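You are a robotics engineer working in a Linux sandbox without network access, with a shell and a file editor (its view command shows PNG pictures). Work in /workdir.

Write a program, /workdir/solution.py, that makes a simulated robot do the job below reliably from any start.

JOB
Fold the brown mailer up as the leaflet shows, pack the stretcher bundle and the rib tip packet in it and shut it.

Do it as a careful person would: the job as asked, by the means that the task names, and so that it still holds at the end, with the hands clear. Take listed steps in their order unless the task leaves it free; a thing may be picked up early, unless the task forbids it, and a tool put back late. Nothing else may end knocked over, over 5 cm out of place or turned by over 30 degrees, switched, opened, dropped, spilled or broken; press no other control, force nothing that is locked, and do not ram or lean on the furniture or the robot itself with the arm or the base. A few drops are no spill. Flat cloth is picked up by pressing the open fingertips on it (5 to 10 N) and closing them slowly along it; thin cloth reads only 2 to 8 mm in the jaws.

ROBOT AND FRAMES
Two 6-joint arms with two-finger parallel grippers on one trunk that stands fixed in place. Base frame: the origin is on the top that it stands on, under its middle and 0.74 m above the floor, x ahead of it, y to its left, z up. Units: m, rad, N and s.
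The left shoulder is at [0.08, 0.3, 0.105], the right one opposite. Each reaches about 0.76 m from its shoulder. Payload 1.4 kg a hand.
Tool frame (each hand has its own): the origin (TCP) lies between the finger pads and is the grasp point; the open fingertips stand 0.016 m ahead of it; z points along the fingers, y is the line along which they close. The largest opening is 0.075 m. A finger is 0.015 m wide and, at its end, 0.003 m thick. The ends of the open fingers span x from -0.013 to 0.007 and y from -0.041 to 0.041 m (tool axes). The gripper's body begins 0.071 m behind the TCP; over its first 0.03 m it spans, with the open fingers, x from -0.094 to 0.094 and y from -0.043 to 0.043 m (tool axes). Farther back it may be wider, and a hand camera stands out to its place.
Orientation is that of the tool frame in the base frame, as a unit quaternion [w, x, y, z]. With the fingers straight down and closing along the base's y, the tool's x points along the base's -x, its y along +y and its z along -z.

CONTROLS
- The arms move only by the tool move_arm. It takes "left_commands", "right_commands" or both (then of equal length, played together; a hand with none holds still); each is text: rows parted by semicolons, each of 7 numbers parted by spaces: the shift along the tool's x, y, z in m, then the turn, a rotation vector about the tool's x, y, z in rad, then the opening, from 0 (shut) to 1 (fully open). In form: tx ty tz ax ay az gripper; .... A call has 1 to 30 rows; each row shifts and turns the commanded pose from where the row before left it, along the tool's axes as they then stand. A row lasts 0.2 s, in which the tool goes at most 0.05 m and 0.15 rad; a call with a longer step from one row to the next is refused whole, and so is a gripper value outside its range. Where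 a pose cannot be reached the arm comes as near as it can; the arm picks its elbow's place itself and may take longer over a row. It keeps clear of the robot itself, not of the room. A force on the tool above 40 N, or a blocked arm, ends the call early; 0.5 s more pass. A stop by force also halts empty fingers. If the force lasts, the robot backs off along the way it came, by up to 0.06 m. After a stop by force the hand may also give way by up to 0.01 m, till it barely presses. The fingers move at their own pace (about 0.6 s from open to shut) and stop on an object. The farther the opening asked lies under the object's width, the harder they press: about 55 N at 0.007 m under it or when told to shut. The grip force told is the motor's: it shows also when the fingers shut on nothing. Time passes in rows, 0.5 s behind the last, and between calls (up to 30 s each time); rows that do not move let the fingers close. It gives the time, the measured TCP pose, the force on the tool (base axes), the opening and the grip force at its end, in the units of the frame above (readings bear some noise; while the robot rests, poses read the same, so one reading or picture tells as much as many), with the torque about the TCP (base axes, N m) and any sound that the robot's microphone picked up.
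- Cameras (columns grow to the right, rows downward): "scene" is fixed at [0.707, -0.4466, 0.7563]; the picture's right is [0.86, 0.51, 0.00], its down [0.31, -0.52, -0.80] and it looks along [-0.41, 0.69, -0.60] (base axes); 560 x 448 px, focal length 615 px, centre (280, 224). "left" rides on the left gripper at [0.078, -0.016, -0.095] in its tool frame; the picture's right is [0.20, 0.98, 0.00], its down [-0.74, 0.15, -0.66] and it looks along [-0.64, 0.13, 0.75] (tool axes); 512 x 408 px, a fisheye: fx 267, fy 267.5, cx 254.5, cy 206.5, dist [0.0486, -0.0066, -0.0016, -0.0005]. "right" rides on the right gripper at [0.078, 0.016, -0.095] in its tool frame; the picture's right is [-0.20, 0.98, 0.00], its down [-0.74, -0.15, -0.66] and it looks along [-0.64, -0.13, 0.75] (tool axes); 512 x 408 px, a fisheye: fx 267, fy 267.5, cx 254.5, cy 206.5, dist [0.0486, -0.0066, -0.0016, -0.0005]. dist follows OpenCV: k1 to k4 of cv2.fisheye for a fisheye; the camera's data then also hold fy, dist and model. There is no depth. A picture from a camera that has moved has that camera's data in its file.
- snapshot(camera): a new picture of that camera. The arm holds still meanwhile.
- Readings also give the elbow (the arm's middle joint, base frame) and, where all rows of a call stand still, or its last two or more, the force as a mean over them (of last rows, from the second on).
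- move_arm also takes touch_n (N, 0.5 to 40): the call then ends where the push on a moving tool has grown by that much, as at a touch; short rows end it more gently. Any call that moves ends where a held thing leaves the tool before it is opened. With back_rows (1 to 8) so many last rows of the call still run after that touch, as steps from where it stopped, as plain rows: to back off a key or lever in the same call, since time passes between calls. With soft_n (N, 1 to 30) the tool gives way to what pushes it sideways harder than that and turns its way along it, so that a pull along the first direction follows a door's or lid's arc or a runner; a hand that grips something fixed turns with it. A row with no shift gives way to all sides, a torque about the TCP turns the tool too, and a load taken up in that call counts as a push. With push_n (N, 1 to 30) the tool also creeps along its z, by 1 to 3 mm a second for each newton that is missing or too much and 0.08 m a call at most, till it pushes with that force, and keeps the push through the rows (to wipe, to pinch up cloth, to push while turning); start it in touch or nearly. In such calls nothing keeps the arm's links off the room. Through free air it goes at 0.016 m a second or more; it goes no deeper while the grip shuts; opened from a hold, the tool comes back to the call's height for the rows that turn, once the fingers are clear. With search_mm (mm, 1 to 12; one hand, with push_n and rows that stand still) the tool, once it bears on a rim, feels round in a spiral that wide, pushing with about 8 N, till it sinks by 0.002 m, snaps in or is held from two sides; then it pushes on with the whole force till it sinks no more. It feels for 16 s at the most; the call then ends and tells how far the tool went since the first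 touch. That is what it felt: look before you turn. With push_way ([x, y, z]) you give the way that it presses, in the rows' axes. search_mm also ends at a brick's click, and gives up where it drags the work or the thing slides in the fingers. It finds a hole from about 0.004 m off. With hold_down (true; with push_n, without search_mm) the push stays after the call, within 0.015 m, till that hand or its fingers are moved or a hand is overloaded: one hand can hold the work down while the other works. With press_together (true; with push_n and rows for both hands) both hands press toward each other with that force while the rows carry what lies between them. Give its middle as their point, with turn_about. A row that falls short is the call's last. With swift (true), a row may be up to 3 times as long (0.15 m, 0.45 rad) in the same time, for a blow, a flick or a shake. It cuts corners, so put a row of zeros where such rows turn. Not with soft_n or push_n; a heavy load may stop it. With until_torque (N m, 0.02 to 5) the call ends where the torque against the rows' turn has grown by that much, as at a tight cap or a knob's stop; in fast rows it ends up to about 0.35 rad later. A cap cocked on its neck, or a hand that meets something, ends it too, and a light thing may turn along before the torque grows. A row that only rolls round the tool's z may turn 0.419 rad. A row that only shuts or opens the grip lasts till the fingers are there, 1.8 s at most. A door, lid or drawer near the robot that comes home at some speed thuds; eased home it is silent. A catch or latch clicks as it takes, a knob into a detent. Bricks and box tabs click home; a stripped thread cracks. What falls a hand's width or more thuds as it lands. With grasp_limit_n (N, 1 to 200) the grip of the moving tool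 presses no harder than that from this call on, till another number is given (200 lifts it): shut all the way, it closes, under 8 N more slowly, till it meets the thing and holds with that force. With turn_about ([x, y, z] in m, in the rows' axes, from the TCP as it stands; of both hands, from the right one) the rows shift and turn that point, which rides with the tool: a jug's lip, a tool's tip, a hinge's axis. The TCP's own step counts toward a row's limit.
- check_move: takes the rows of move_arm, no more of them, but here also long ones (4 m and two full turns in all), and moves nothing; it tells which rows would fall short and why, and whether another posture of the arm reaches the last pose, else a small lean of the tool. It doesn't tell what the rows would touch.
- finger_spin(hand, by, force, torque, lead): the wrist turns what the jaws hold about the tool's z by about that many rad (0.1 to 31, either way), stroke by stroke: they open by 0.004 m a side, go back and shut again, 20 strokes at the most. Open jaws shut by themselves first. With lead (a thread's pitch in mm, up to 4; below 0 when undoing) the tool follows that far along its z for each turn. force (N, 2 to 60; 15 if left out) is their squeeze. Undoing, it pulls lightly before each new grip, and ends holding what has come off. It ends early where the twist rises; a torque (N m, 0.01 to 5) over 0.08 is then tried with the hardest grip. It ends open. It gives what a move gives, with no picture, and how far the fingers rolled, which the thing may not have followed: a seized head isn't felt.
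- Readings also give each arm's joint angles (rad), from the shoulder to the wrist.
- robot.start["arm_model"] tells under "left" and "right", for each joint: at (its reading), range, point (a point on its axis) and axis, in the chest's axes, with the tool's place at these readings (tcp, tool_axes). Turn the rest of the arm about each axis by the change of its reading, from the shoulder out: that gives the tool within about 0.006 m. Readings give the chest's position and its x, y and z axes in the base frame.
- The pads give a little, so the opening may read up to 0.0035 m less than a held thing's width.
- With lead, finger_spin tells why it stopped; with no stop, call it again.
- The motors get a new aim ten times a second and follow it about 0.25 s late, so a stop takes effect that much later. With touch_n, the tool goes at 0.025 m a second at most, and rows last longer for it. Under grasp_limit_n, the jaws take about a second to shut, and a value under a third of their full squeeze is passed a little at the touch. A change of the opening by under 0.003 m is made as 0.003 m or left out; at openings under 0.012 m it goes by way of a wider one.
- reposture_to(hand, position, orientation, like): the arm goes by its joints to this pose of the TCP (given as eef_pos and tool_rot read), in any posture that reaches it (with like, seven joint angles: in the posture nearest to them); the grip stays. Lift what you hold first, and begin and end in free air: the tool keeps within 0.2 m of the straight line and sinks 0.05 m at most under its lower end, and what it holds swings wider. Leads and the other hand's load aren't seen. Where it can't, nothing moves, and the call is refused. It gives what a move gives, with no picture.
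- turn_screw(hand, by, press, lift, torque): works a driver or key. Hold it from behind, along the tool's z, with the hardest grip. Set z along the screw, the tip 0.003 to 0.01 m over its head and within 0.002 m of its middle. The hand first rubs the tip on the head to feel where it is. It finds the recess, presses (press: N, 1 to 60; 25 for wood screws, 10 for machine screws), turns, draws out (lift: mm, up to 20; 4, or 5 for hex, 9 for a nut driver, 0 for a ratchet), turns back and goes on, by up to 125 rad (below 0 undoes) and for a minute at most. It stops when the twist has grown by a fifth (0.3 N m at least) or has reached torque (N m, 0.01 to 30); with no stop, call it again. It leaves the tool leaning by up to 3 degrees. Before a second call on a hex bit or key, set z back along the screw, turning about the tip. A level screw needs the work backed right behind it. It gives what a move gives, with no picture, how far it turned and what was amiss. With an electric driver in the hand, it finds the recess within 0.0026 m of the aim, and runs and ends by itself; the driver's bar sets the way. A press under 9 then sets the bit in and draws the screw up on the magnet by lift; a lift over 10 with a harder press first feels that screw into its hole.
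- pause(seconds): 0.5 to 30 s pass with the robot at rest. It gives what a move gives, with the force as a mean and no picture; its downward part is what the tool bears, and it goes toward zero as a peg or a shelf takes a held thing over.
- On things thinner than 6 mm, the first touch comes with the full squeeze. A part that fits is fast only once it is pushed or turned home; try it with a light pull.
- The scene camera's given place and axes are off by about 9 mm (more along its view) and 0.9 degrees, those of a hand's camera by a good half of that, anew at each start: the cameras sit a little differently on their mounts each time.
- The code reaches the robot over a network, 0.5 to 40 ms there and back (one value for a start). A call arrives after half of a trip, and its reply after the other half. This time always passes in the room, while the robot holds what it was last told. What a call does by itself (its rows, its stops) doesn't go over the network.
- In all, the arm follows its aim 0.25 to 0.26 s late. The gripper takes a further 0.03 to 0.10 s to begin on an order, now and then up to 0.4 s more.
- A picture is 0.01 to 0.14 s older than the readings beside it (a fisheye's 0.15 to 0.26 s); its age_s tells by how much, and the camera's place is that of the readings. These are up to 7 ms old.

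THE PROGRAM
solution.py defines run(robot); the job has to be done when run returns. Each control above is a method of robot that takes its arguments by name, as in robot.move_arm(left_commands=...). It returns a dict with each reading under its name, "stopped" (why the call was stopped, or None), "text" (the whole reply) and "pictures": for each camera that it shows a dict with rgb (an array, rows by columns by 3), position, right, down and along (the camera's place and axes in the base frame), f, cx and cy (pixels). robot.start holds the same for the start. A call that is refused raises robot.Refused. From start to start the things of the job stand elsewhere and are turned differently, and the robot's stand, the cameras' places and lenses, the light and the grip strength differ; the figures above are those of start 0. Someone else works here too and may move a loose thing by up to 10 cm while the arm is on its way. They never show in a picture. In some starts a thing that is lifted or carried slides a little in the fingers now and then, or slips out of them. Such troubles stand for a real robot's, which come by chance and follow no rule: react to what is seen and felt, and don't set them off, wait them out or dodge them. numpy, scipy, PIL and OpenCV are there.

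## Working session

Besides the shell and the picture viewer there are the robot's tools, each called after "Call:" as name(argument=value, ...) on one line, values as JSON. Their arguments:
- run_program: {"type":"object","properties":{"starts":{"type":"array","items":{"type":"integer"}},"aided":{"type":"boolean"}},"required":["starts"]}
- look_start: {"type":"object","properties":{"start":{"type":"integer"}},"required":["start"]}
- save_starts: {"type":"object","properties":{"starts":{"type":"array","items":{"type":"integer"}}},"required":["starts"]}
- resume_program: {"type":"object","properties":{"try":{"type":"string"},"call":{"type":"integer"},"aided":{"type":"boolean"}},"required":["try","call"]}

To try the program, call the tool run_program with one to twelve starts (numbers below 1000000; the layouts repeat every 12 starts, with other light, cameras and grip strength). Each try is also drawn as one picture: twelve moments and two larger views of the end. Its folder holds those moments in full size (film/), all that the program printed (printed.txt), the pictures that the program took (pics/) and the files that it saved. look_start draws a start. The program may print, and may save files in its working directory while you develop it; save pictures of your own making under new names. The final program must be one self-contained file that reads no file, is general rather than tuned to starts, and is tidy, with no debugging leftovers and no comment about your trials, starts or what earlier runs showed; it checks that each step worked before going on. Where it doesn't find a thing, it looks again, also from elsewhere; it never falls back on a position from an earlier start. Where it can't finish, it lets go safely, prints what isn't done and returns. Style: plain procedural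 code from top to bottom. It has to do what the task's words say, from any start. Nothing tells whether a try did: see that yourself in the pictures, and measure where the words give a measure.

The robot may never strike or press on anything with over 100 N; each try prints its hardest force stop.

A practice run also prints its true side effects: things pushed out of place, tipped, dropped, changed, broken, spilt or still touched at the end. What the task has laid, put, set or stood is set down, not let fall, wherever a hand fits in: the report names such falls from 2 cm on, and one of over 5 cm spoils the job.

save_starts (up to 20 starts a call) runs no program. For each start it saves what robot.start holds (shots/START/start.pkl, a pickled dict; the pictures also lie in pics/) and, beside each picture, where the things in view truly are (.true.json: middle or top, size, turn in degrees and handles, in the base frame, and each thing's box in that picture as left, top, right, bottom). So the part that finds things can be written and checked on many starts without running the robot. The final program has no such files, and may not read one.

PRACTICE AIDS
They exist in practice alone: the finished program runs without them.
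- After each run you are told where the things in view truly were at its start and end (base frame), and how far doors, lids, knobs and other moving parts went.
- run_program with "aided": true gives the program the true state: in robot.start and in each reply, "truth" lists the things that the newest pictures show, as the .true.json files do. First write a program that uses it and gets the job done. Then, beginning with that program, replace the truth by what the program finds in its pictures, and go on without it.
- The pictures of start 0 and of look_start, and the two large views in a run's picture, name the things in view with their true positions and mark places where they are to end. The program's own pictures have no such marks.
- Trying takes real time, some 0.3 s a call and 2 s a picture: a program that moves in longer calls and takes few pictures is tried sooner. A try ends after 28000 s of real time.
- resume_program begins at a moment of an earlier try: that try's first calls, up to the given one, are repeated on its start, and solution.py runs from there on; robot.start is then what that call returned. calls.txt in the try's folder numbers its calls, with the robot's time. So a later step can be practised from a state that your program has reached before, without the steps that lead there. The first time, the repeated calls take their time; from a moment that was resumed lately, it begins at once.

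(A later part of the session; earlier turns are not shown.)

View /workdir/pics/m.png

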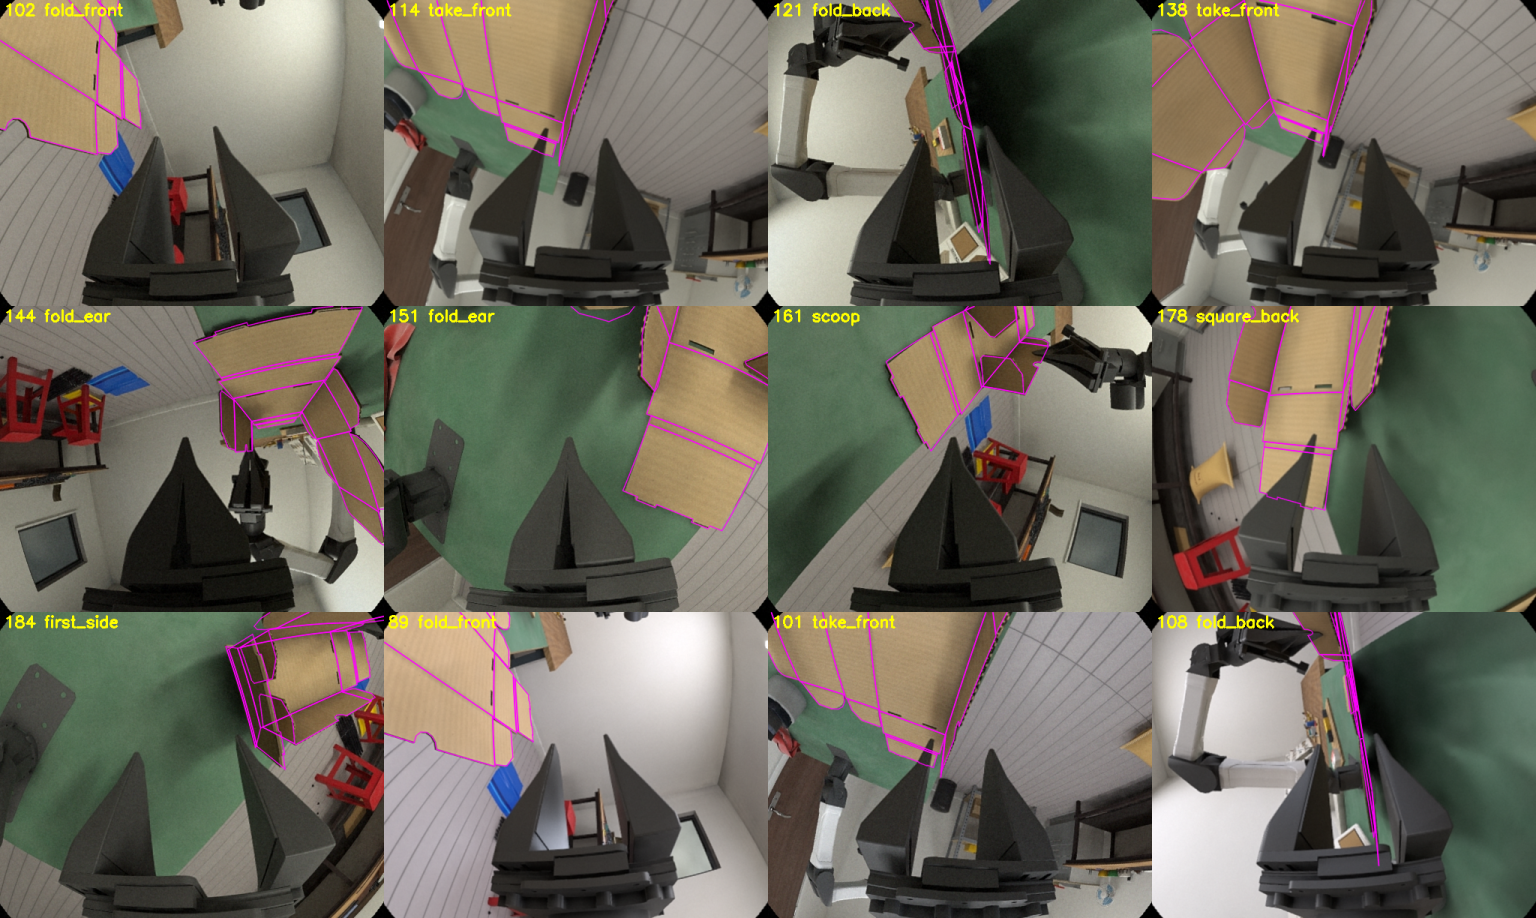

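```bash
cd /workdir; ls; wc -l src/*.py dev/*.py; cat src/10_arm.py
```

```text
__pycache__
dev
pics
runs
shots
solution.py
src
start0
   363 src/10_arm.py
   111 src/20_box.py
   237 src/30_see.py
   120 src/40_start.py
   191 src/50_walls.py
   224 src/60_sides.py
   157 src/70_goods.py
   125 src/80_lid.py
    58 src/85_steps.py
     3 dev/L.py
    19 dev/N.py
    42 dev/aid.py
    29 dev/body.py
    84 dev/dbg.py
    69 dev/dry.py
    24 dev/e1.py
    17 dev/e10.py
    16 dev/e11.py
    23 dev/e2.py
    24 dev/e3.py
    17 dev/e4.py
    25 dev/e5.py
    25 dev/e6.py
    23 dev/e7.py
    20 dev/e8.py
    19 dev/e9.py
    67 dev/geo.py
    93 dev/geo2.py
    20 dev/hinge.py
   104 dev/lib0.py
    11 dev/mont.py
    16 dev/r2.py
    22 dev/r3.py
    16 dev/r4.py
    22 dev/r5.py
    31 dev/r6.py
    15 dev/r7.py
    16 dev/r8.py
    24 dev/rect.py
    12 dev/replay.py
    35 dev/s1.py
    20 dev/s2.py
    40 dev/s3.py
    13 dev/s4.py
     9 dev/t1.py
    18 dev/t2.py
    15 dev/t3.py
    31 dev/t4.py
    17 dev/t5.py
    14 dev/t6.py
    21 dev/t7.py
    11 dev/tab.py
     9 dev/tr.py
    10 dev/u1.py
    19 dev/u10.py
    11 dev/u11.py
     3 dev/u12.py
    23 dev/u13.py
     9 dev/u14.py
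    11 dev/u15.py
    10 dev/u16.py
     9 dev/u2.py
     8 dev/u3.py
    14 dev/u4.py
    15 dev/u5.py
    15 dev/u6.py
    12 dev/u7.py
     7 dev/u8.py
    22 dev/u9.py
     7 dev/v1.py
    10 dev/v2.py
     8 dev/v3.py
    18 dev/v4.py
     9 dev/v5.py
     7 dev/v6.py
   117 dev/vis0.py
    54 dev/vis1.py
    26 dev/w1.py
    27 dev/w10.py
     4 dev/w11.py
    13 dev/w12.py
     7 dev/w2.py
    22 dev/w3.py
    18 dev/w4.py
    53 dev/w5.py
     8 dev/w6.py
    14 dev/w7.py
    19 dev/w8.py
    31 dev/w9.py
     2 dev/x0.py
    26 dev/x1.py
    26 dev/x2.py
    25 dev/y1.py
    20 dev/y2.py
    16 dev/y3.py
  3572 total
"""Fold the mailer, pack the two goods in it and shut it."""
import itertools
import re
from collections import namedtuple
from types import SimpleNamespace

import cv2
import numpy as np
from scipy.optimize import least_squares
from scipy.spatial.distance import cdist
from scipy.spatial.transform import Rotation

rad, deg = np.radians, np.degrees
SIDE = {'left': 1, 'right': -1}
OTHER = {'left': 'right', 'right': 'left'}
X, Y, Z = np.eye(3)
ZERO = np.zeros(3)
G = SimpleNamespace()       # what the program knows about the robot and the room


class Failed(Exception):
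    """A step did not work."""


# ---------------------------------------------------------------- geometry

def V(*values):
    return np.array(values, float)


def unit(v):
    return v / (np.linalg.norm(v, axis=-1, keepdims=True) + 1e-12)


def sind(a):
    return np.sin(rad(a))


def cosd(a):
    return np.cos(rad(a))


def Rx(a):
    c, s = np.cos(a), np.sin(a)
    return np.array([[1, 0, 0], [0, c, -s], [0, s, c]])


def Ry(a):
    c, s = np.cos(a), np.sin(a)
    return np.array([[c, 0, s], [0, 1, 0], [-s, 0, c]])


def Rz(a):
    c, s = np.cos(a), np.sin(a)
    return np.array([[c, -s, 0], [s, c, 0], [0, 0, 1]])


def turn_of(R):
    return Rotation.from_matrix(R).as_rotvec()


def turned(v):
    return Rotation.from_rotvec(v).as_matrix()


def frame(z, y):
    """Tool axes with the fingers along z, closing as nearly along y as they can."""
    z = unit(z)
    y = unit(y - z * (y @ z))
    return np.column_stack([np.cross(y, z), y, z])


def downward(heading, lean=0, toward=None):
    """Fingers down, the camera's side facing away from `heading`; the tips lean `toward` a heading (degrees)."""
    toward = heading if toward is None else toward
    return turned(rad(lean) * V(sind(toward), -cosd(toward), 0)) @ Rz(rad(heading)) @ Ry(np.pi)


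# ---------------------------------------------------------------- the arms

JOINT_LOW = V(-2.583, -1.536, 0.035, -1.536, 0.035, -2.059)
JOINT_HIGH = V(3.019, 2.059, 3.054, 1.536, 3.107, 2.059)
STIFFNESS = V(80, 80, 80, 10, 11, 10)       # N m / rad
UPPER_ARM, FOREARM, WRIST, HAND = 0.264, V(-0.06, 0, 0.245), 0.074, V(0.044, 0, 0.1663)
TIP = V(0.002, 0, 0.015)                    # the shut fingers' end, in the tool frame


def foot(h):
    return V(0.06, 0.3 * SIDE[h], 0.105)


def links(h, q):
    """Each joint's point and axis, and the tool's pose."""
    s = SIDE[h]
    R1 = Rz(-s * q[0])
    R2 = R1 @ Ry(q[1])
    R3 = R2 @ Ry(q[2])
    R4 = R3 @ Ry(q[3])
    R5 = R4 @ Rx(-s * (q[4] - np.pi / 2))
    R6 = R5 @ Rz(-s * q[5])
    p2 = foot(h) + 0.02 * R1[:, 0]
    p3 = p2 + UPPER_ARM * R2[:, 2]
    p4 = p3 + R3 @ FOREARM
    p5 = p4 + WRIST * R4[:, 2]
    axes = [-s * Z, R2[:, 1], R2[:, 1], R2[:, 1], -s * R4[:, 0], -s * R6[:, 2]]
    return np.array([foot(h), p2, p3, p4, p5, p5]), np.array(axes), p5 + R6 @ HAND, R6


def fk(h, q):
    return links(h, q)[2:]


def ik(h, p, R):
    """The joint angles for a tool pose, and how far they are from their limits."""
    s = SIDE[h]
    d = p - R @ HAND - foot(h)
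    yaw = np.arctan2(d[1], d[0])
    M = Rz(-yaw) @ R
    pitch = np.arctan2(M[0, 2], M[2, 2]) % (2 * np.pi)
    M = Ry(-pitch) @ M
    side = np.arctan2(-M[1, 2], M[2, 2])
    M = Rx(-side) @ M
    r, z = np.hypot(d[0], d[1]) - 0.02 - WRIST * np.sin(pitch), d[2] - WRIST * np.cos(pitch)
    fore = np.linalg.norm(FOREARM)
    stretch = (r * r + z * z - UPPER_ARM ** 2 - fore ** 2) / (2 * UPPER_ARM * fore)
    bend = np.arccos(np.clip(stretch, -1, 1))
    q2 = np.arctan2(r, z) - np.arctan2(fore * np.sin(bend), UPPER_ARM + fore * np.cos(bend))
    q3 = bend + np.arctan2(-FOREARM[0], FOREARM[2])
    q = V(-s * yaw, q2, q3, pitch - q2 - q3, np.pi / 2 - s * side, -s * np.arctan2(M[1, 0], M[0, 0]))
    return q, min((q - JOINT_LOW).min(), (JOINT_HIGH - q).min(), 2 * (0.97 - stretch))


def balls(h, q):
    """The arm as a set of balls: middle and radius."""
    points, axes, p, R = links(h, q)
    elbow, wrist = points[2], points[3]
    found = [[*(elbow + (wrist - elbow) * t), 0.05] for t in (0, 0.25, 0.5, 0.75)]
    found += [[*wrist, 0.042], [*(points[4] + 0.068 * SIDE[h] * axes[4]), 0.043]]
    for x, z, radius in ((-44, -170, 40), (-44, -125, 36), (-70, -85, 46), (-20, -85, 46), (84, -105, 22),
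                         (35, -110, 15), (-25, -45, 32), (-3, -5, 18)):
        found.append([*(p + R @ V(x, 0, z) / 1000), radius / 1000])
    return np.array(found)


def room(h, aim):
    """How much room an arm has at an aim, in m: to its joints' limits, the trunk and both arms' feet."""
    q, spare = ik(h, aim.p, aim.R)
    body = balls(h, q)[4:]
    posts = np.array([(0, 0, 0.045), (*foot(h)[:2], 0.095), (*foot(OTHER[h])[:2], 0.05)])
    gaps = np.linalg.norm(body[:, None, :2] - posts[:, :2], axis=-1) - body[:, 3:] - posts[:, 2]
    return min(spare / 4, gaps.min())


def apart(left, right):
    """The gap between the two arms at their aims."""
    a, b = (balls(h, ik(h, aim.p, aim.R)[0]) for h, aim in zip(SIDE, (left, right)))
    return (np.linalg.norm(a[:, None, :3] - b[:, :3], axis=-1) - a[:, 3:] - b[:, 3]).min()


def read_pose(h):
    w, x, y, z = G.reply[h + '_tool_rot']
    return np.array(G.reply[h + '_eef_pos']), Rotation.from_quat([x, y, z, w]).as_matrix()


def read_joints(h):
    return ik(h, *read_pose(h))[0]


def tool(h):
    """Where the tool truly is: the joints' readings are off by G.offset."""
    return fk(h, read_joints(h) + G.offset[h])


def width(h):
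    return G.reply[h + '_width']


# A true tool pose, the opening (None: as it is), and the force and torque that the tool is to exert there.
Aim = namedtuple('Aim', 'p R grip force torque', defaults=(None, ZERO, ZERO))


def orders(h, aim):
    """The joint readings to ask for, such that the soft arm stands at the aim under its load."""
    q = ik(h, aim.p, aim.R)[0]
    points, axes, _, _ = links(h, q)
    load = (axes * (np.cross(aim.p - points, aim.force) + aim.torque)).sum(1)
    return q + load / STIFFNESS - G.offset[h]


def between(a, b, t):
    def mix(u, v):
        return u + (v - u) * t
    return Aim(mix(a.p, b.p), a.R @ turned(t * turn_of(a.R.T @ b.R)), b.grip,
               mix(a.force, b.force), mix(a.torque, b.torque))


def rows_needed(a, b, step):
    """How many rows take pose a to pose b, at `step` m or 3 * `step` rad a row."""
    far = max(np.linalg.norm(b[0] - a[0]), np.linalg.norm(turn_of(a[1].T @ b[1])) / 3)
    return max(1, int(np.ceil(far / step)))


def play(tracks, **options):
    """Send each hand's list of aims as rows. Returns False where a touch ended them early."""
    plan = []
    now = dict(G.command)
    for number, aims in enumerate(zip(*tracks.values())):
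        poses = {h: fk(h, orders(h, aim)) for h, aim in zip(tracks, aims)}
        n = max(rows_needed(now[h], poses[h], 0.047) for h in tracks)
        plan += [(number, {h: between(Aim(*now[h]), Aim(*poses[h], aim.grip), (i + 1) / n) for h, aim in zip(tracks, aims)})
                 for i in range(n)]
        now.update(poses)
    while plan:
        part, plan, rows = plan[:30], plan[30:], {h: [] for h in tracks}
        for _, row in part:
            for h, aim in row.items():
                p, R = G.command[h]
                G.command[h] = aim.p, aim.R
                G.grip[h] = G.grip[h] if aim.grip is None else aim.grip
                values = [*R.T @ (aim.p - p), *turn_of(R.T @ aim.R), G.grip[h]]
                rows[h].append(' '.join('%.6f' % v for v in values))
        G.reply = G.robot.move_arm(**{h + '_commands': ';'.join(rows[h]) for h in rows}, **options)
        G.heard += str(G.reply.get('heard', ''))
        trouble = G.reply['stopped'] or next((v for k, v in G.reply.items() if 'reach' in k), None)
        if trouble:
            # A stop takes the arms' pressure off: their commands are then their readings.
            slack = [h for h in SIDE if h in tracks or np.linalg.norm(G.reply[h + '_contact_force']) < 2]
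            G.command.update({h: read_pose(h) for h in slack})
            if 'left the tool' in trouble:
                G.heard += 'slip'
                row = re.search(r'row (\d+)', trouble)
                number = part[min(int(row[1]), len(part)) - 1 if row else -1][0]
                rest = {h: aims[number:] for h, aims in tracks.items()}
                count = min(len(aims) for aims in rest.values())
                return play({h: rest.get(h, [G.aim[h]] * count) for h in slack}, **options)
            G.aim.update({h: Aim(*tool(h)) for h in slack})
            if 'touch_n' in options and G.reply['stopped']:
                return False
            raise Failed('a move ended early: %s' % trouble)
    for h in tracks:
        G.aim[h] = tracks[h][-1]._replace(grip=None)
    return True


def move(step=0.04, options={}, **ways):
    """Take one hand or both along straight lines through their aims (equally many for both)."""
    tracks = {h: [] for h in ways}
    last = dict(G.aim)
    for aims in zip(*ways.values()):
        n = max(rows_needed(last[h], aim, step) for h, aim in zip(ways, aims))
        for h, aim in zip(ways, aims):
            tracks[h] += [between(last[h], aim, (i + 1) / n) for i in range(n)]
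            last[h] = aim
    return play(tracks, **options)


def go(h, *aims, step=0.04, **options):
    return move(step, options, **{h: aims})


def follow(h, aims, enough=None, limit=7.0):
    """Go through aims on the mailer, pushing harder where this soft arm, or the one that holds it, gives way.

    Ends as soon as the tool's pose is `enough`, and tells whether it came so far."""
    held, extra = tool(OTHER[h])[0], ZERO
    for aim in aims:
        go(h, aim._replace(force=aim.force + extra), step=0.01)
        st('follow %s' % extra.round(1), h)
        p, R = tool(h)
        p = p - (tool(OTHER[h])[0] - held)
        if enough and enough(p, R):
            return True
        points, axes, _, _ = links(h, ik(h, aim.p, aim.R)[0])
        levers = np.cross(axes, aim.p - points)
        extra = extra + 0.8 * np.linalg.solve(levers.T / STIFFNESS @ levers, aim.p - p)
        extra *= limit / max(limit, np.linalg.norm(extra))
    return False


FINGER_BALLS = np.array([(1, 1, 11, 6), (-3, 2, 0, 10), (-10, 4, -17, 16), (-8, 9, -40, 16), (-36, 9, -42, 18),
                         (-8, 11, -62, 16), (-42, 11, -62, 16), (-76, 11, -60, 19)]) / 1000
BODY_BALLS = np.array([(x, y, -86, 23) for x in (-76, -43, -10) for y in (-24, 24)] + [(84, 16, -105, 21), (84, -16, -105, 21),
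                      (55, 0, -108, 16), (25, 0, -112, 14), (-44, 0, -125, 34), (-44, 0, -165, 36)]) / 1000


def fine_balls(h, q, opening, load=0.0):
    """The arm as smaller balls; what it holds stands out by `load` on either side."""
    fingers = FINGER_BALLS + opening * V(0, 0.0375, 0, 0)
    held = np.linspace((-load, 0, 0.01, 0.025), (load, 0, 0.01, 0.025), 7 * (load > 0))
    hand, (p, R) = np.vstack([fingers, fingers * [1, -1, 1, 1], BODY_BALLS, held]), fk(h, q)
    return np.vstack([balls(h, q)[:6], np.column_stack([p + hand[:, :3] @ R.T, hand[:, 3]])])


def clearance(h, q, opening, obstacles, load=0.0):
    """How far an arm is from the table and from some balls."""
    arm = fine_balls(h, q, opening, load)
    gaps = cdist(arm[:, :3], obstacles[:, :3]) - arm[:, 3:] - obstacles[:, 3]
    return min(gaps.min(), (arm[:, 2] - arm[:, 3] + (arm[:, 0] - arm[:, 3] > G.edge)).min())


def route(h, aim, load):
    """Joint angles on a way to an aim that stays clear of the mailer, the goods and the other arm."""
    start, end, other = (ik(g, a.p, a.R)[0] for g, a in ((h, G.aim[h]), (h, aim), (OTHER[h], G.aim[OTHER[h]])))
    obstacles = np.vstack([things_in_the_way(), balls(OTHER[h], other)])
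    opening = G.grip[h] if aim.grip is None else aim.grip

    def free(q):
        return V(clearance(h, q, opening, obstacles, load), room(h, Aim(*fk(h, q))))

    ends, random, best = (free(start), free(end)), np.random.default_rng(0), (-9, None)
    for spread in np.linspace(0, 0.6, 600):
        shares, noise = np.sort(random.uniform(0.1, 0.9, (2, 1)), 0), random.normal(size=6) + random.normal(size=(2, 6)) / 2
        corners = [start, *(start + (end - start) * shares + spread * noise * V(0.5, 0.7, 0.7, 1, 0.6, 0.6)), end]
        way = [q for a, b in zip(corners, corners[1:]) for q in np.linspace(a, b, 2 + int(np.abs(b - a).max() / 0.05))[1:]]
        worst = 9
        for k in random.permutation(len(way)):
            needed = np.minimum(*(gap + 0.05 * np.abs(way[k] - q).max() for gap, q in zip(ends, (start, end))))
            worst = min(worst, (free(way[k]) - np.minimum(needed, 0.025)).min())
            if worst < best[0]:
                break
        best = max(best, (worst, way), key=lambda found: found[0])
        if best[0] > -0.003:
            break
    if best[0] < -0.004: print('   tight route', h, round(1000 * best[0]), (1000 * np.array(ends)).round().tolist())
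    return best[1][::-2][::-1]


def swing(h, aim, load=0.0):
    """Go through free air by the joints, which avoids their limits on the way."""
    play({h: [Aim(*fk(h, q), aim.grip) for q in route(h, aim, load)]})


def set_grip(h, opening, **options):
    play({h: [G.aim[h]._replace(grip=opening)]}, **options)


def shifted(aim, by):
    return aim._replace(p=aim.p + by)


def backed(aim, distance):
    """The aim drawn back along its fingers."""
    return shifted(aim, -distance * aim.R[:, 2])


def anchor(h, aim):
    """Go to an aim in free air in a way that also tells exactly what the arm's command is."""
    p, R = fk(h, orders(h, aim))
    x, y, z, w = Rotation.from_matrix(R).as_quat().tolist()
    G.reply = G.robot.reposture_to(hand=h, position=p.tolist(), orientation=[w, x, y, z])
    G.command[h], G.aim[h] = (p, R), aim._replace(grip=None)


def for_hand(h, p, R):
    """Poses are written for the right hand; the left one takes their mirror image."""
    M = np.diag([1.0, -SIDE[h], 1.0])
    return M @ p, M @ R @ M


def parked(h):
    return Aim(*for_hand(h, V(0.24, -0.52, 0.13), downward(-45)))
```

```bash
cd /workdir; cat src/20_box.py src/30_see.py
```

```text
# ---------------------------------------------------------------- the mailer's shape
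# Its frame: the origin under the middle of the bottom, x toward the front wall, z up. Sizes in mm.

CARD = 0.003
Panel = namedtuple('Panel', 'parent point axis outline')


def cut_panels():
    ear = [(55.5, 97.3), (114, 97.3), (114, 100), (111.5, 126), (96, 145.3), (59, 145.3), (55.5, 141)]
    notch = [(116.5 - 11 * cosd(a), 11 * sind(a)) for a in range(-90, 91, 30)]
    tuck = [(-222, 86.5), (-262, 86.5), (-271, 84), (-277.5, 77.5), (-280, 68.5)]
    inner = [(50, 170.7), (50, 231), (36, 231), (36, 234), (18, 234), (18, 231)]
    wing = [(-218, 89.4), (-120, 89.4), (-123, 108), (-132, 125), (-146, 138), (-164, 145), (-198, 145)]

    def oblong(x0, x1, y0, y1):
        return [(x0, y0), (x1, y0), (x1, y1), (x0, y1)]

    def mirrored(outline, x, y):
        return [(x * a, y * b) for a, b in outline[::x * y]]

    cuts = {'bottom': (None, (0, 0), Z, oblong(-54, 54, -100.7, 100.7)),
            'front': ('bottom', (54, 0), -Y, [(54, 97.3), (54, -97.3), (116.5, -97.3)] + notch + [(116.5, 97.3)]),
            'back': ('bottom', (-54, 0), Y, oblong(-117, -54, -97.3, 97.3)),
            'lid': ('back', (-117, 0), Y, oblong(-222, -117, -89.4, 89.4)),
            'tuck': ('lid', (-222, 0), Y, tuck + mirrored(tuck, 1, -1))}
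    for h, s in SIDE.items():
        for name, parent, y, outline in (('front ear', 'front', 97.3, ear),
                                         ('back ear', 'back', 97.3, mirrored(ear, -1, 1)),
                                         ('outer', 'bottom', 100.7, oblong(-54, 54, 100.7, 163.7)),
                                         ('top', h + ' outer', 163.7, oblong(-50, 50, 163.7, 170.7)),
                                         ('inner', h + ' top', 170.7, inner + mirrored(inner, -1, 1)),
                                         ('wing', 'lid', 89.4, wing)):
            cuts[h + ' ' + name] = (parent, (0, s * y), s * X, mirrored(outline, 1, s))
    return {name: Panel(parent, V(*point, 500 * CARD) / 1000, axis, np.array(outline) / 1000)
            for name, (parent, point, axis, outline) in cuts.items()}


PANELS = cut_panels()


def panel_poses(box, folds):
    """Each panel's turn and shift out of the flat blank's frame, for a box pose and fold angles in degrees."""
    poses = {}
    for name, panel in PANELS.items():
        p, R = poses.get(panel.parent, box)
        fold = turned(panel.axis * rad(folds.get(name, 0)))
        poses[name] = p + R @ (panel.point - fold @ panel.point), R @ fold
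    return poses


def inside(outline, points):
    a, b = outline[:, None], np.roll(outline, -1, 0)[:, None]
    x, y = points[:, 0], points[:, 1]
    cross = a[..., 0] + (y - a[..., 1]) * (b[..., 0] - a[..., 0]) / (b[..., 1] - a[..., 1] + 1e-12)
    return (((a[..., 1] > y) != (b[..., 1] > y)) & (x < cross)).sum(0) % 2 == 1


def rim_points(step=0.004):
    """Points along every panel's rim: the panel's number, the place and the way outward."""
    found = []
    for k, panel in enumerate(PANELS.values()):
        for a, b in zip(panel.outline, np.roll(panel.outline, -1, 0)):
            n, (u, v) = max(1, int(np.linalg.norm(b - a) / step)), unit(b - a)
            found += [(k, [*(a + (b - a) * (i + 0.5) / n), CARD / 2], [v, -u, 0]) for i in range(n)]
    return [np.array(column) for column in zip(*found)]


RIM_PANEL, RIM_POINT, RIM_OUT = rim_points()


def first_hit(poses, eye, rays):
    """The number of the panel that each ray meets first (-1: none), and how far away."""
    nearest, which = np.full(len(rays), 9.0), np.full(len(rays), -1)
    for k, (name, (p, R)) in enumerate(poses.items()):
        o, d = (eye - p) @ R, rays @ R
        s = (CARD / 2 - o[2]) / np.where(np.abs(d[:, 2]) < 1e-9, 1e-9, d[:, 2])
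        hit = (s > 0) & (s < nearest) & inside(PANELS[name].outline, o[:2] + s[:, None] * d[:, :2])
        nearest[hit], which[hit] = s[hit], k
    return which, nearest


def things_in_the_way():
    """Balls that cover the mailer and the goods that still lie on their board."""
    found = [np.zeros((1, 4))]
    if G.box:
        for name, (p, R) in panel_poses(G.box, G.folds).items():
            outline = PANELS[name].outline
            x, y = (np.linspace(a + 0.003, b - 0.003, 2 + int((b - a) / 0.015)) for a, b in zip(outline.min(0), outline.max(0)))
            grid = np.stack(np.meshgrid(x, y, CARD / 2), -1).reshape(-1, 3)
            grid = grid[inside(outline, grid)]
            found.append(np.column_stack([p + grid @ R.T, np.full(len(grid), 0.005)]))
    for name, pose in G.goods.items():
        if pose:
            (c, B), size = pose, GOODS[name].size
            found.append([(*(c + t * size[0] * B[:, 0]), 0.6 * size[1]) for t in np.linspace(-0.45, 0.45, 7)])
    return np.vstack(found)


def placed(h, x, y, heading):
    """A pose of the mailer on the table, written for work with the right hand."""
    return for_hand(h, V(x, y, 0), Rz(rad(heading)))


def on_box(h, point, R, grip=None, force=ZERO, torque=ZERO, tip=ZERO, box=None):
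    """The aim that puts the tool's point `tip` at a point (mm) of the mailer's frame, written for the right hand."""
    p, B = G.box if box is None else box
    M = np.diag([1.0, -SIDE[h], 1.0])
    point, R = for_hand(h, np.asarray(point, float) / 1000 - R @ tip, R)
    return Aim(p + B @ point, B @ R, grip, B @ M @ force, -SIDE[h] * B @ M @ torque)


# ---------------------------------------------------------------- seeing

def project(view, points):
    """Pixel places of points in the base frame."""
    cam = view.camera
    x, y, z = np.moveaxis((points - view.p) @ view.R, -1, 0)
    if 'dist' not in cam:
        z = np.maximum(z, 1e-3)
        return np.stack([cam['cx'] + cam['f'] * x / z, cam['cy'] + cam['f'] * y / z], -1)
    r = np.hypot(x, y) + 1e-12
    angle = np.arctan2(r, z)
    bent = angle * np.polyval([*cam['dist'][::-1], 1], np.minimum(angle, 1.45) ** 2) + 10 * (angle > 1.45)
    return np.stack([cam['cx'] + cam['f'] * bent * x / r, cam['cy'] + cam['fy'] * bent * y / r], -1)


def sample(image, pixels):
    if not pixels.size:
        return np.zeros(pixels.shape[:2] + image.shape[2:])
    pixels = pixels.astype(np.float32)
    return cv2.remap(image, pixels[..., 0], pixels[..., 1], cv2.INTER_LINEAR, borderValue=0)


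def view_of(camera, pose=None):
    """A picture with its camera's place; without a pose, the one that the robot tells."""
    p, R = pose or (np.array(camera['position']), np.column_stack([camera['right'], camera['down'], camera['along']]))
    arms = np.vstack([fine_balls(h, read_joints(h) + G.offset[h], width(h) / 0.075) for h in SIDE])
    return SimpleNamespace(camera=camera, p=p, R=R, rgb=cv2.GaussianBlur(camera['rgb'].astype(np.float32), (0, 0), 0.7),
                           arms=arms[np.linalg.norm(arms[:, :3] - p, axis=1) > arms[:, 3] + 0.02])


def look(name):
    camera = G.robot.snapshot(camera=name)['pictures'][name]
    if name == 'scene':
        return view_of(camera, G.scene)
    (p, R), (shift, turn) = tool(name), G.mount[name]
    return view_of(camera, (p + R @ shift, R @ turn))


def redness(rgb):
    """Above zero for card, below for the green table."""
    return (rgb[..., 0] - rgb[..., 1]) / (rgb.sum(-1) + 30)


def tan(rgb):
    """About 0.2 for card, 0 for anything grey and -0.15 for the table, give or take the camera's tint."""
    return rgb @ V(2, -1, -1) / (rgb.sum(-1) + 30)


def unhidden(view, points):
    """Which points no arm covers."""
    rays, middles = unit(points - view.p), view.arms[:, :3] - view.p
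    along = np.clip(rays @ middles.T, 0, np.linalg.norm(points - view.p, axis=1)[:, None] - 0.01)
    return (np.linalg.norm(along[..., None] * rays[:, None] - middles, axis=-1) > view.arms[:, 3]).all(1)


def from_above(view, height=0.0, cell=0.0025):
    """The picture redrawn as a map of a level plane, and each of its cells' places."""
    x, y = np.meshgrid(np.arange(-0.2, 0.65, cell), np.arange(-0.8, 0.85, cell), indexing='ij')
    points = np.stack([x, y, np.full_like(x, height)], -1)
    return sample(view.rgb, project(view, points)), points


FINGER_RIM = np.array([(7, 15, -33), (7, 6.6, -14), (7, 3.7, 1), (7, 2.4, 9), (6, 1.9, 14.5), (5, 1.2, 15.9),
                       (4, 0.3, 15.6), (-4, 0, 15.3), (-9.5, 0, 11), (-13, 0, 6.8), (-21, 0, -3), (-30, 0, -15.5)]) / 1000


def find_mount(h, camera):
    """Where a hand's camera sits in its tool frame, from the outline of the open fingers."""
    view = view_of(camera)
    p, R = read_pose(h)
    p0, R0 = view.p, view.R = R.T @ (view.p - p), R.T @ view.R
    light = view.rgb.max(2) + 15
    points, ahead, sides = [], [], []
    for s in (-1, 1):
        rim = FINGER_RIM * [1, s, 1] + [0, s * width(h) / 2, 0]
        for a, b in zip(rim[:-1], rim[1:]):
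            n = int(np.clip(np.linalg.norm(b - a) / 0.003, 2, 5))
            points += [a + (b - a) * (i + 0.5) / n for i in range(n)]
            ahead += [1e-4 * unit(b - a)] * n
            sides += [[s]] * n
    points = np.array(points)
    out = unit(project(view, points + ahead) - project(view, points))[:, ::-1] * [-1, 1] * sides
    grid = np.arange(-0.012, 0.0121, 0.001)
    shifts = np.stack(np.meshgrid(grid, grid, 1.5 * grid[::3]), -1).reshape(-1, 3) @ R0.T
    pixels = project(view, points - shifts[:, None])
    contrast = np.log((sample(light, pixels + 2 * out) + 1) / (sample(light, pixels - 2 * out) + 1))
    change = np.r_[shifts[np.clip(contrast, -0.1, 0.35).mean(1).argmax()], ZERO]

    def seen(change):
        view.p, view.R = p0 + change[:3], turned(change[3:]) @ R0
        return project(view, points)

    for span in (4, 3, 2, 2):
        pixels, steps = seen(change), np.arange(-span - 1, span + 1.01, 0.25)
        profile = sample(light, pixels[:, None] + steps[:, None] * out[:, None])
        rise = profile[:, 8:] - profile[:, :-8]
        edge, clear = pixels + steps[4:-4][rise.argmax(1), None] * out, rise.max(1) > 8
        change = least_squares(lambda c: np.r_[softened(((seen(c) - edge) * out).sum(1)[clear], 0.7),
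                                               c[:3] / 0.005, c[3:] / 0.003], change, x_scale=0.001).x
    seen(change)
    return view.p, view.R


def softened(errors, scale):
    """Errors whose squares grow only slowly beyond `scale`."""
    return np.sign(errors) * scale * np.sqrt(np.log1p((errors / scale) ** 2))


def find_table_edge(view):
    rgb, points = from_above(view)
    green = (redness(rgb) < -0.04) & (rgb[..., 1] > rgb[..., 2])
    rows = np.nonzero(green.sum(1) > 15)[0]
    if not len(rows):
        raise Failed('the table is not in view')
    return points[rows.max(), 0, 0]


def search_blank(view, headings=range(0, 360, 3), near=None):
    """The flat blank's pose, to a few mm, and how well it fits (1 at best)."""
    cell = 0.005
    rgb, points = from_above(view, cell=cell)
    red = redness(rgb)
    score = cv2.copyMakeBorder((red > 0.03).astype(np.float32) - (red < -0.03), 64, 64, 64, 64, cv2.BORDER_CONSTANT)
    best = (-2, None)
    for heading in headings:
        shape = np.zeros((129, 129), np.uint8)
        for panel in PANELS.values():
            corners = (panel.outline @ Rz(rad(heading))[:2, :2].T / cell + 64)[:, ::-1]
            cv2.fillPoly(shape, [np.round(corners * 16).astype(np.int32)], 1, shift=4)
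        pattern = 2.0 * shape - cv2.dilate(shape, np.ones((11, 11), np.uint8))
        fits = cv2.matchTemplate(score, pattern.astype(np.float32), cv2.TM_CCORR) / np.abs(pattern).sum()
        if near is not None:
            fits[np.linalg.norm(points - near, axis=-1) > 0.08] = -1
        if fits.max() > best[0]:
            best = fits.max(), (points[np.unravel_index(fits.argmax(), fits.shape)], Rz(rad(heading)))
    return best[1], best[0]


def rim_in_room(poses, index):
    p, R = (np.array(column)[RIM_PANEL[index]] for column in zip(*poses.values()))
    return np.einsum('nij,nj->ni', R, RIM_POINT[index]) + p, np.einsum('nij,nj->ni', R, RIM_OUT[index]), R[:, :, 2]


def trace_outline(view, poses, span):
    """Where the mailer's outline shows, within `span` pixels of where it is expected.

    Gives the rim points' numbers, their steps to the card's corner, the pixels found and the ways outward."""
    points, out, normal = rim_in_room(poses, slice(None))
    away = unit(np.cross(np.cross(normal, out), points - view.p))
    away *= np.sign((away * out).sum(1))[:, None]
    corner = np.sign((away * normal).sum(1))[:, None] * normal * CARD / 2
    points = points + corner
    free = unhidden(view, points)
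    for gap in (0.001, 0.005):
        free &= first_hit(poses, view.p, unit(points + gap * away - view.p))[0] < 0
    index = np.nonzero(free)[0]
    points, away = points[index], away[index]
    pixels = project(view, points)
    along = unit(project(view, points + 0.001 * np.cross(away, unit(points - view.p))) - pixels)
    across = along[:, ::-1] * [-1, 1]
    across *= np.sign(((project(view, points + 0.001 * away) - pixels) * across).sum(1))[:, None]
    steps = np.arange(-span - 3, span + 3.01, 0.5)
    profile = sample(view.rgb, pixels[:, None] + steps[:, None] * across[:, None])
    colour, light, shown = tan(profile), np.log(profile + 10), profile.sum(-1) > 25
    card = np.median(colour[shown[:, 0], 0]) - 0.1 if shown[:, 0].any() else 1
    drop = np.linalg.norm(light[:, 4:-8] - light[:, 8:-4], axis=-1) * shown[:, 12:]
    drop *= (colour[:, :-12] > card) & (colour[:, 12:] < card - 0.03)
    peak = drop.argmax(1)
    good = (drop.max(1) > 0.15) & (peak > 0) & (peak < drop.shape[1] - 1)
    a, b, c = (drop[good, peak[good] + k] for k in (-1, 0, 1))
    offset = steps[6:-6][peak[good]] + 0.5 * np.clip(0.5 * (a - c) / (a - 2 * b + c - 1e-9), -0.5, 0.5)
    return index[good], corner[index[good]], pixels[good] + offset[:, None] * across[good], across[good]


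def hangs_on(name, hinge):
    return name is not None and (name == hinge or hangs_on(PANELS[name].parent, hinge))


ON_TABLE = V(0.03, 0.03, 0.001, 0.004, 0.004, 0.2)      # how far a pose may be off: m and rad
NEAR = V(0.005, 0.005, 0.001, 0.004, 0.004, 0.03)
ANYWHERE = V(0.02, 0.02, 0.02, 0.08, 0.08, 0.08)
JOINT_PLAY = rad(V(0.4, 0.4, 0.4, 0.8, 0.8, 1.5))


def fit_mailer(view, box, folds, doubt=ON_TABLE, loose={}, spans=(16, 10, 6, 4, 3), h=None):
    """Refine the mailer's pose, and the folds named in `loose` (with their doubt in degrees), on its outline.

    With the hand that took the picture, its joints' offsets are refined too."""
    prior = np.diag(9 / np.r_[doubt, JOINT_PLAY, rad(list(loose.values()))] ** 2)
    swings = np.array([[hangs_on(name, hinge) for hinge in loose] for name in PANELS], float)
    change, pivots, axes = np.zeros(len(prior)), np.zeros((6, 3)), np.zeros((6, 3))

    def state():
        return ((box[0] + change[:3], turned(change[3:6]) @ box[1]),
                {**folds, **{name: folds.get(name, 0) + deg(a) for name, a in zip(loose, change[12:])}})

    for span in spans:
        index, corner, edge, across = trace_outline(view, panel_poses(*state()), span)
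        for _ in range(3 * (len(index) > 10)):
            poses = panel_poses(*state())
            if h:
                pivots, axes, p, R = links(h, read_joints(h) + G.offset[h] + change[6:12])
                view.p, view.R = p + R @ G.mount[h][0], R @ G.mount[h][1]
            points = rim_in_room(poses, index)[0] + corner
            pixels = project(view, points)
            slope = np.column_stack([((project(view, points + 1e-5 * e) - pixels) * across).sum(1) / 1e-5 for e in np.eye(3)])
            columns = [slope, np.cross(points - poses['bottom'][0], slope)]
            columns += [np.cross(slope, points - pivot) @ axis for pivot, axis in zip(pivots, axes)]
            for k, name in enumerate(loose):
                p, R = poses[name]
                columns.append(np.cross(points - p - R @ PANELS[name].point, slope) @ R @ PANELS[name].axis * swings[RIM_PANEL[index], k])
            slopes, errors = np.column_stack(columns), ((pixels - edge) * across).sum(1)
            weighed = slopes.T / (1 + (errors / max(0.7, span / 4)) ** 2)
            change -= np.linalg.solve(weighed @ slopes + prior, weighed @ errors + prior @ change)
    if len(index) <= 10:
        return SimpleNamespace(box=box, folds=folds, support=0, traced=1)
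    box, folds = state()
    return SimpleNamespace(box=box, folds=folds, support=int((np.abs(errors) < 1.2).sum()), traced=len(errors),
                           offset=change[6:12], spread=np.linalg.inv(weighed @ slopes + prior))


def observe(loose={}, doubt=ON_TABLE):
    """Bring the mailer's pose and folds up to date."""
    found = fit_mailer(look('scene'), G.box, G.folds, doubt, loose)
    if found.support < 50:
        raise Failed('the mailer is not where it should be')
    G.box, G.folds = found.box, found.folds


def find_blank(view, doubt=ON_TABLE):
    box, quality = search_blank(view)
    found = fit_mailer(view, box, {}, doubt, spans=(8, 6, 4, 3, 2))
    if quality < 0.35 or found.support < 60:
        raise Failed('the flat mailer is not in view')
    return found.box
```

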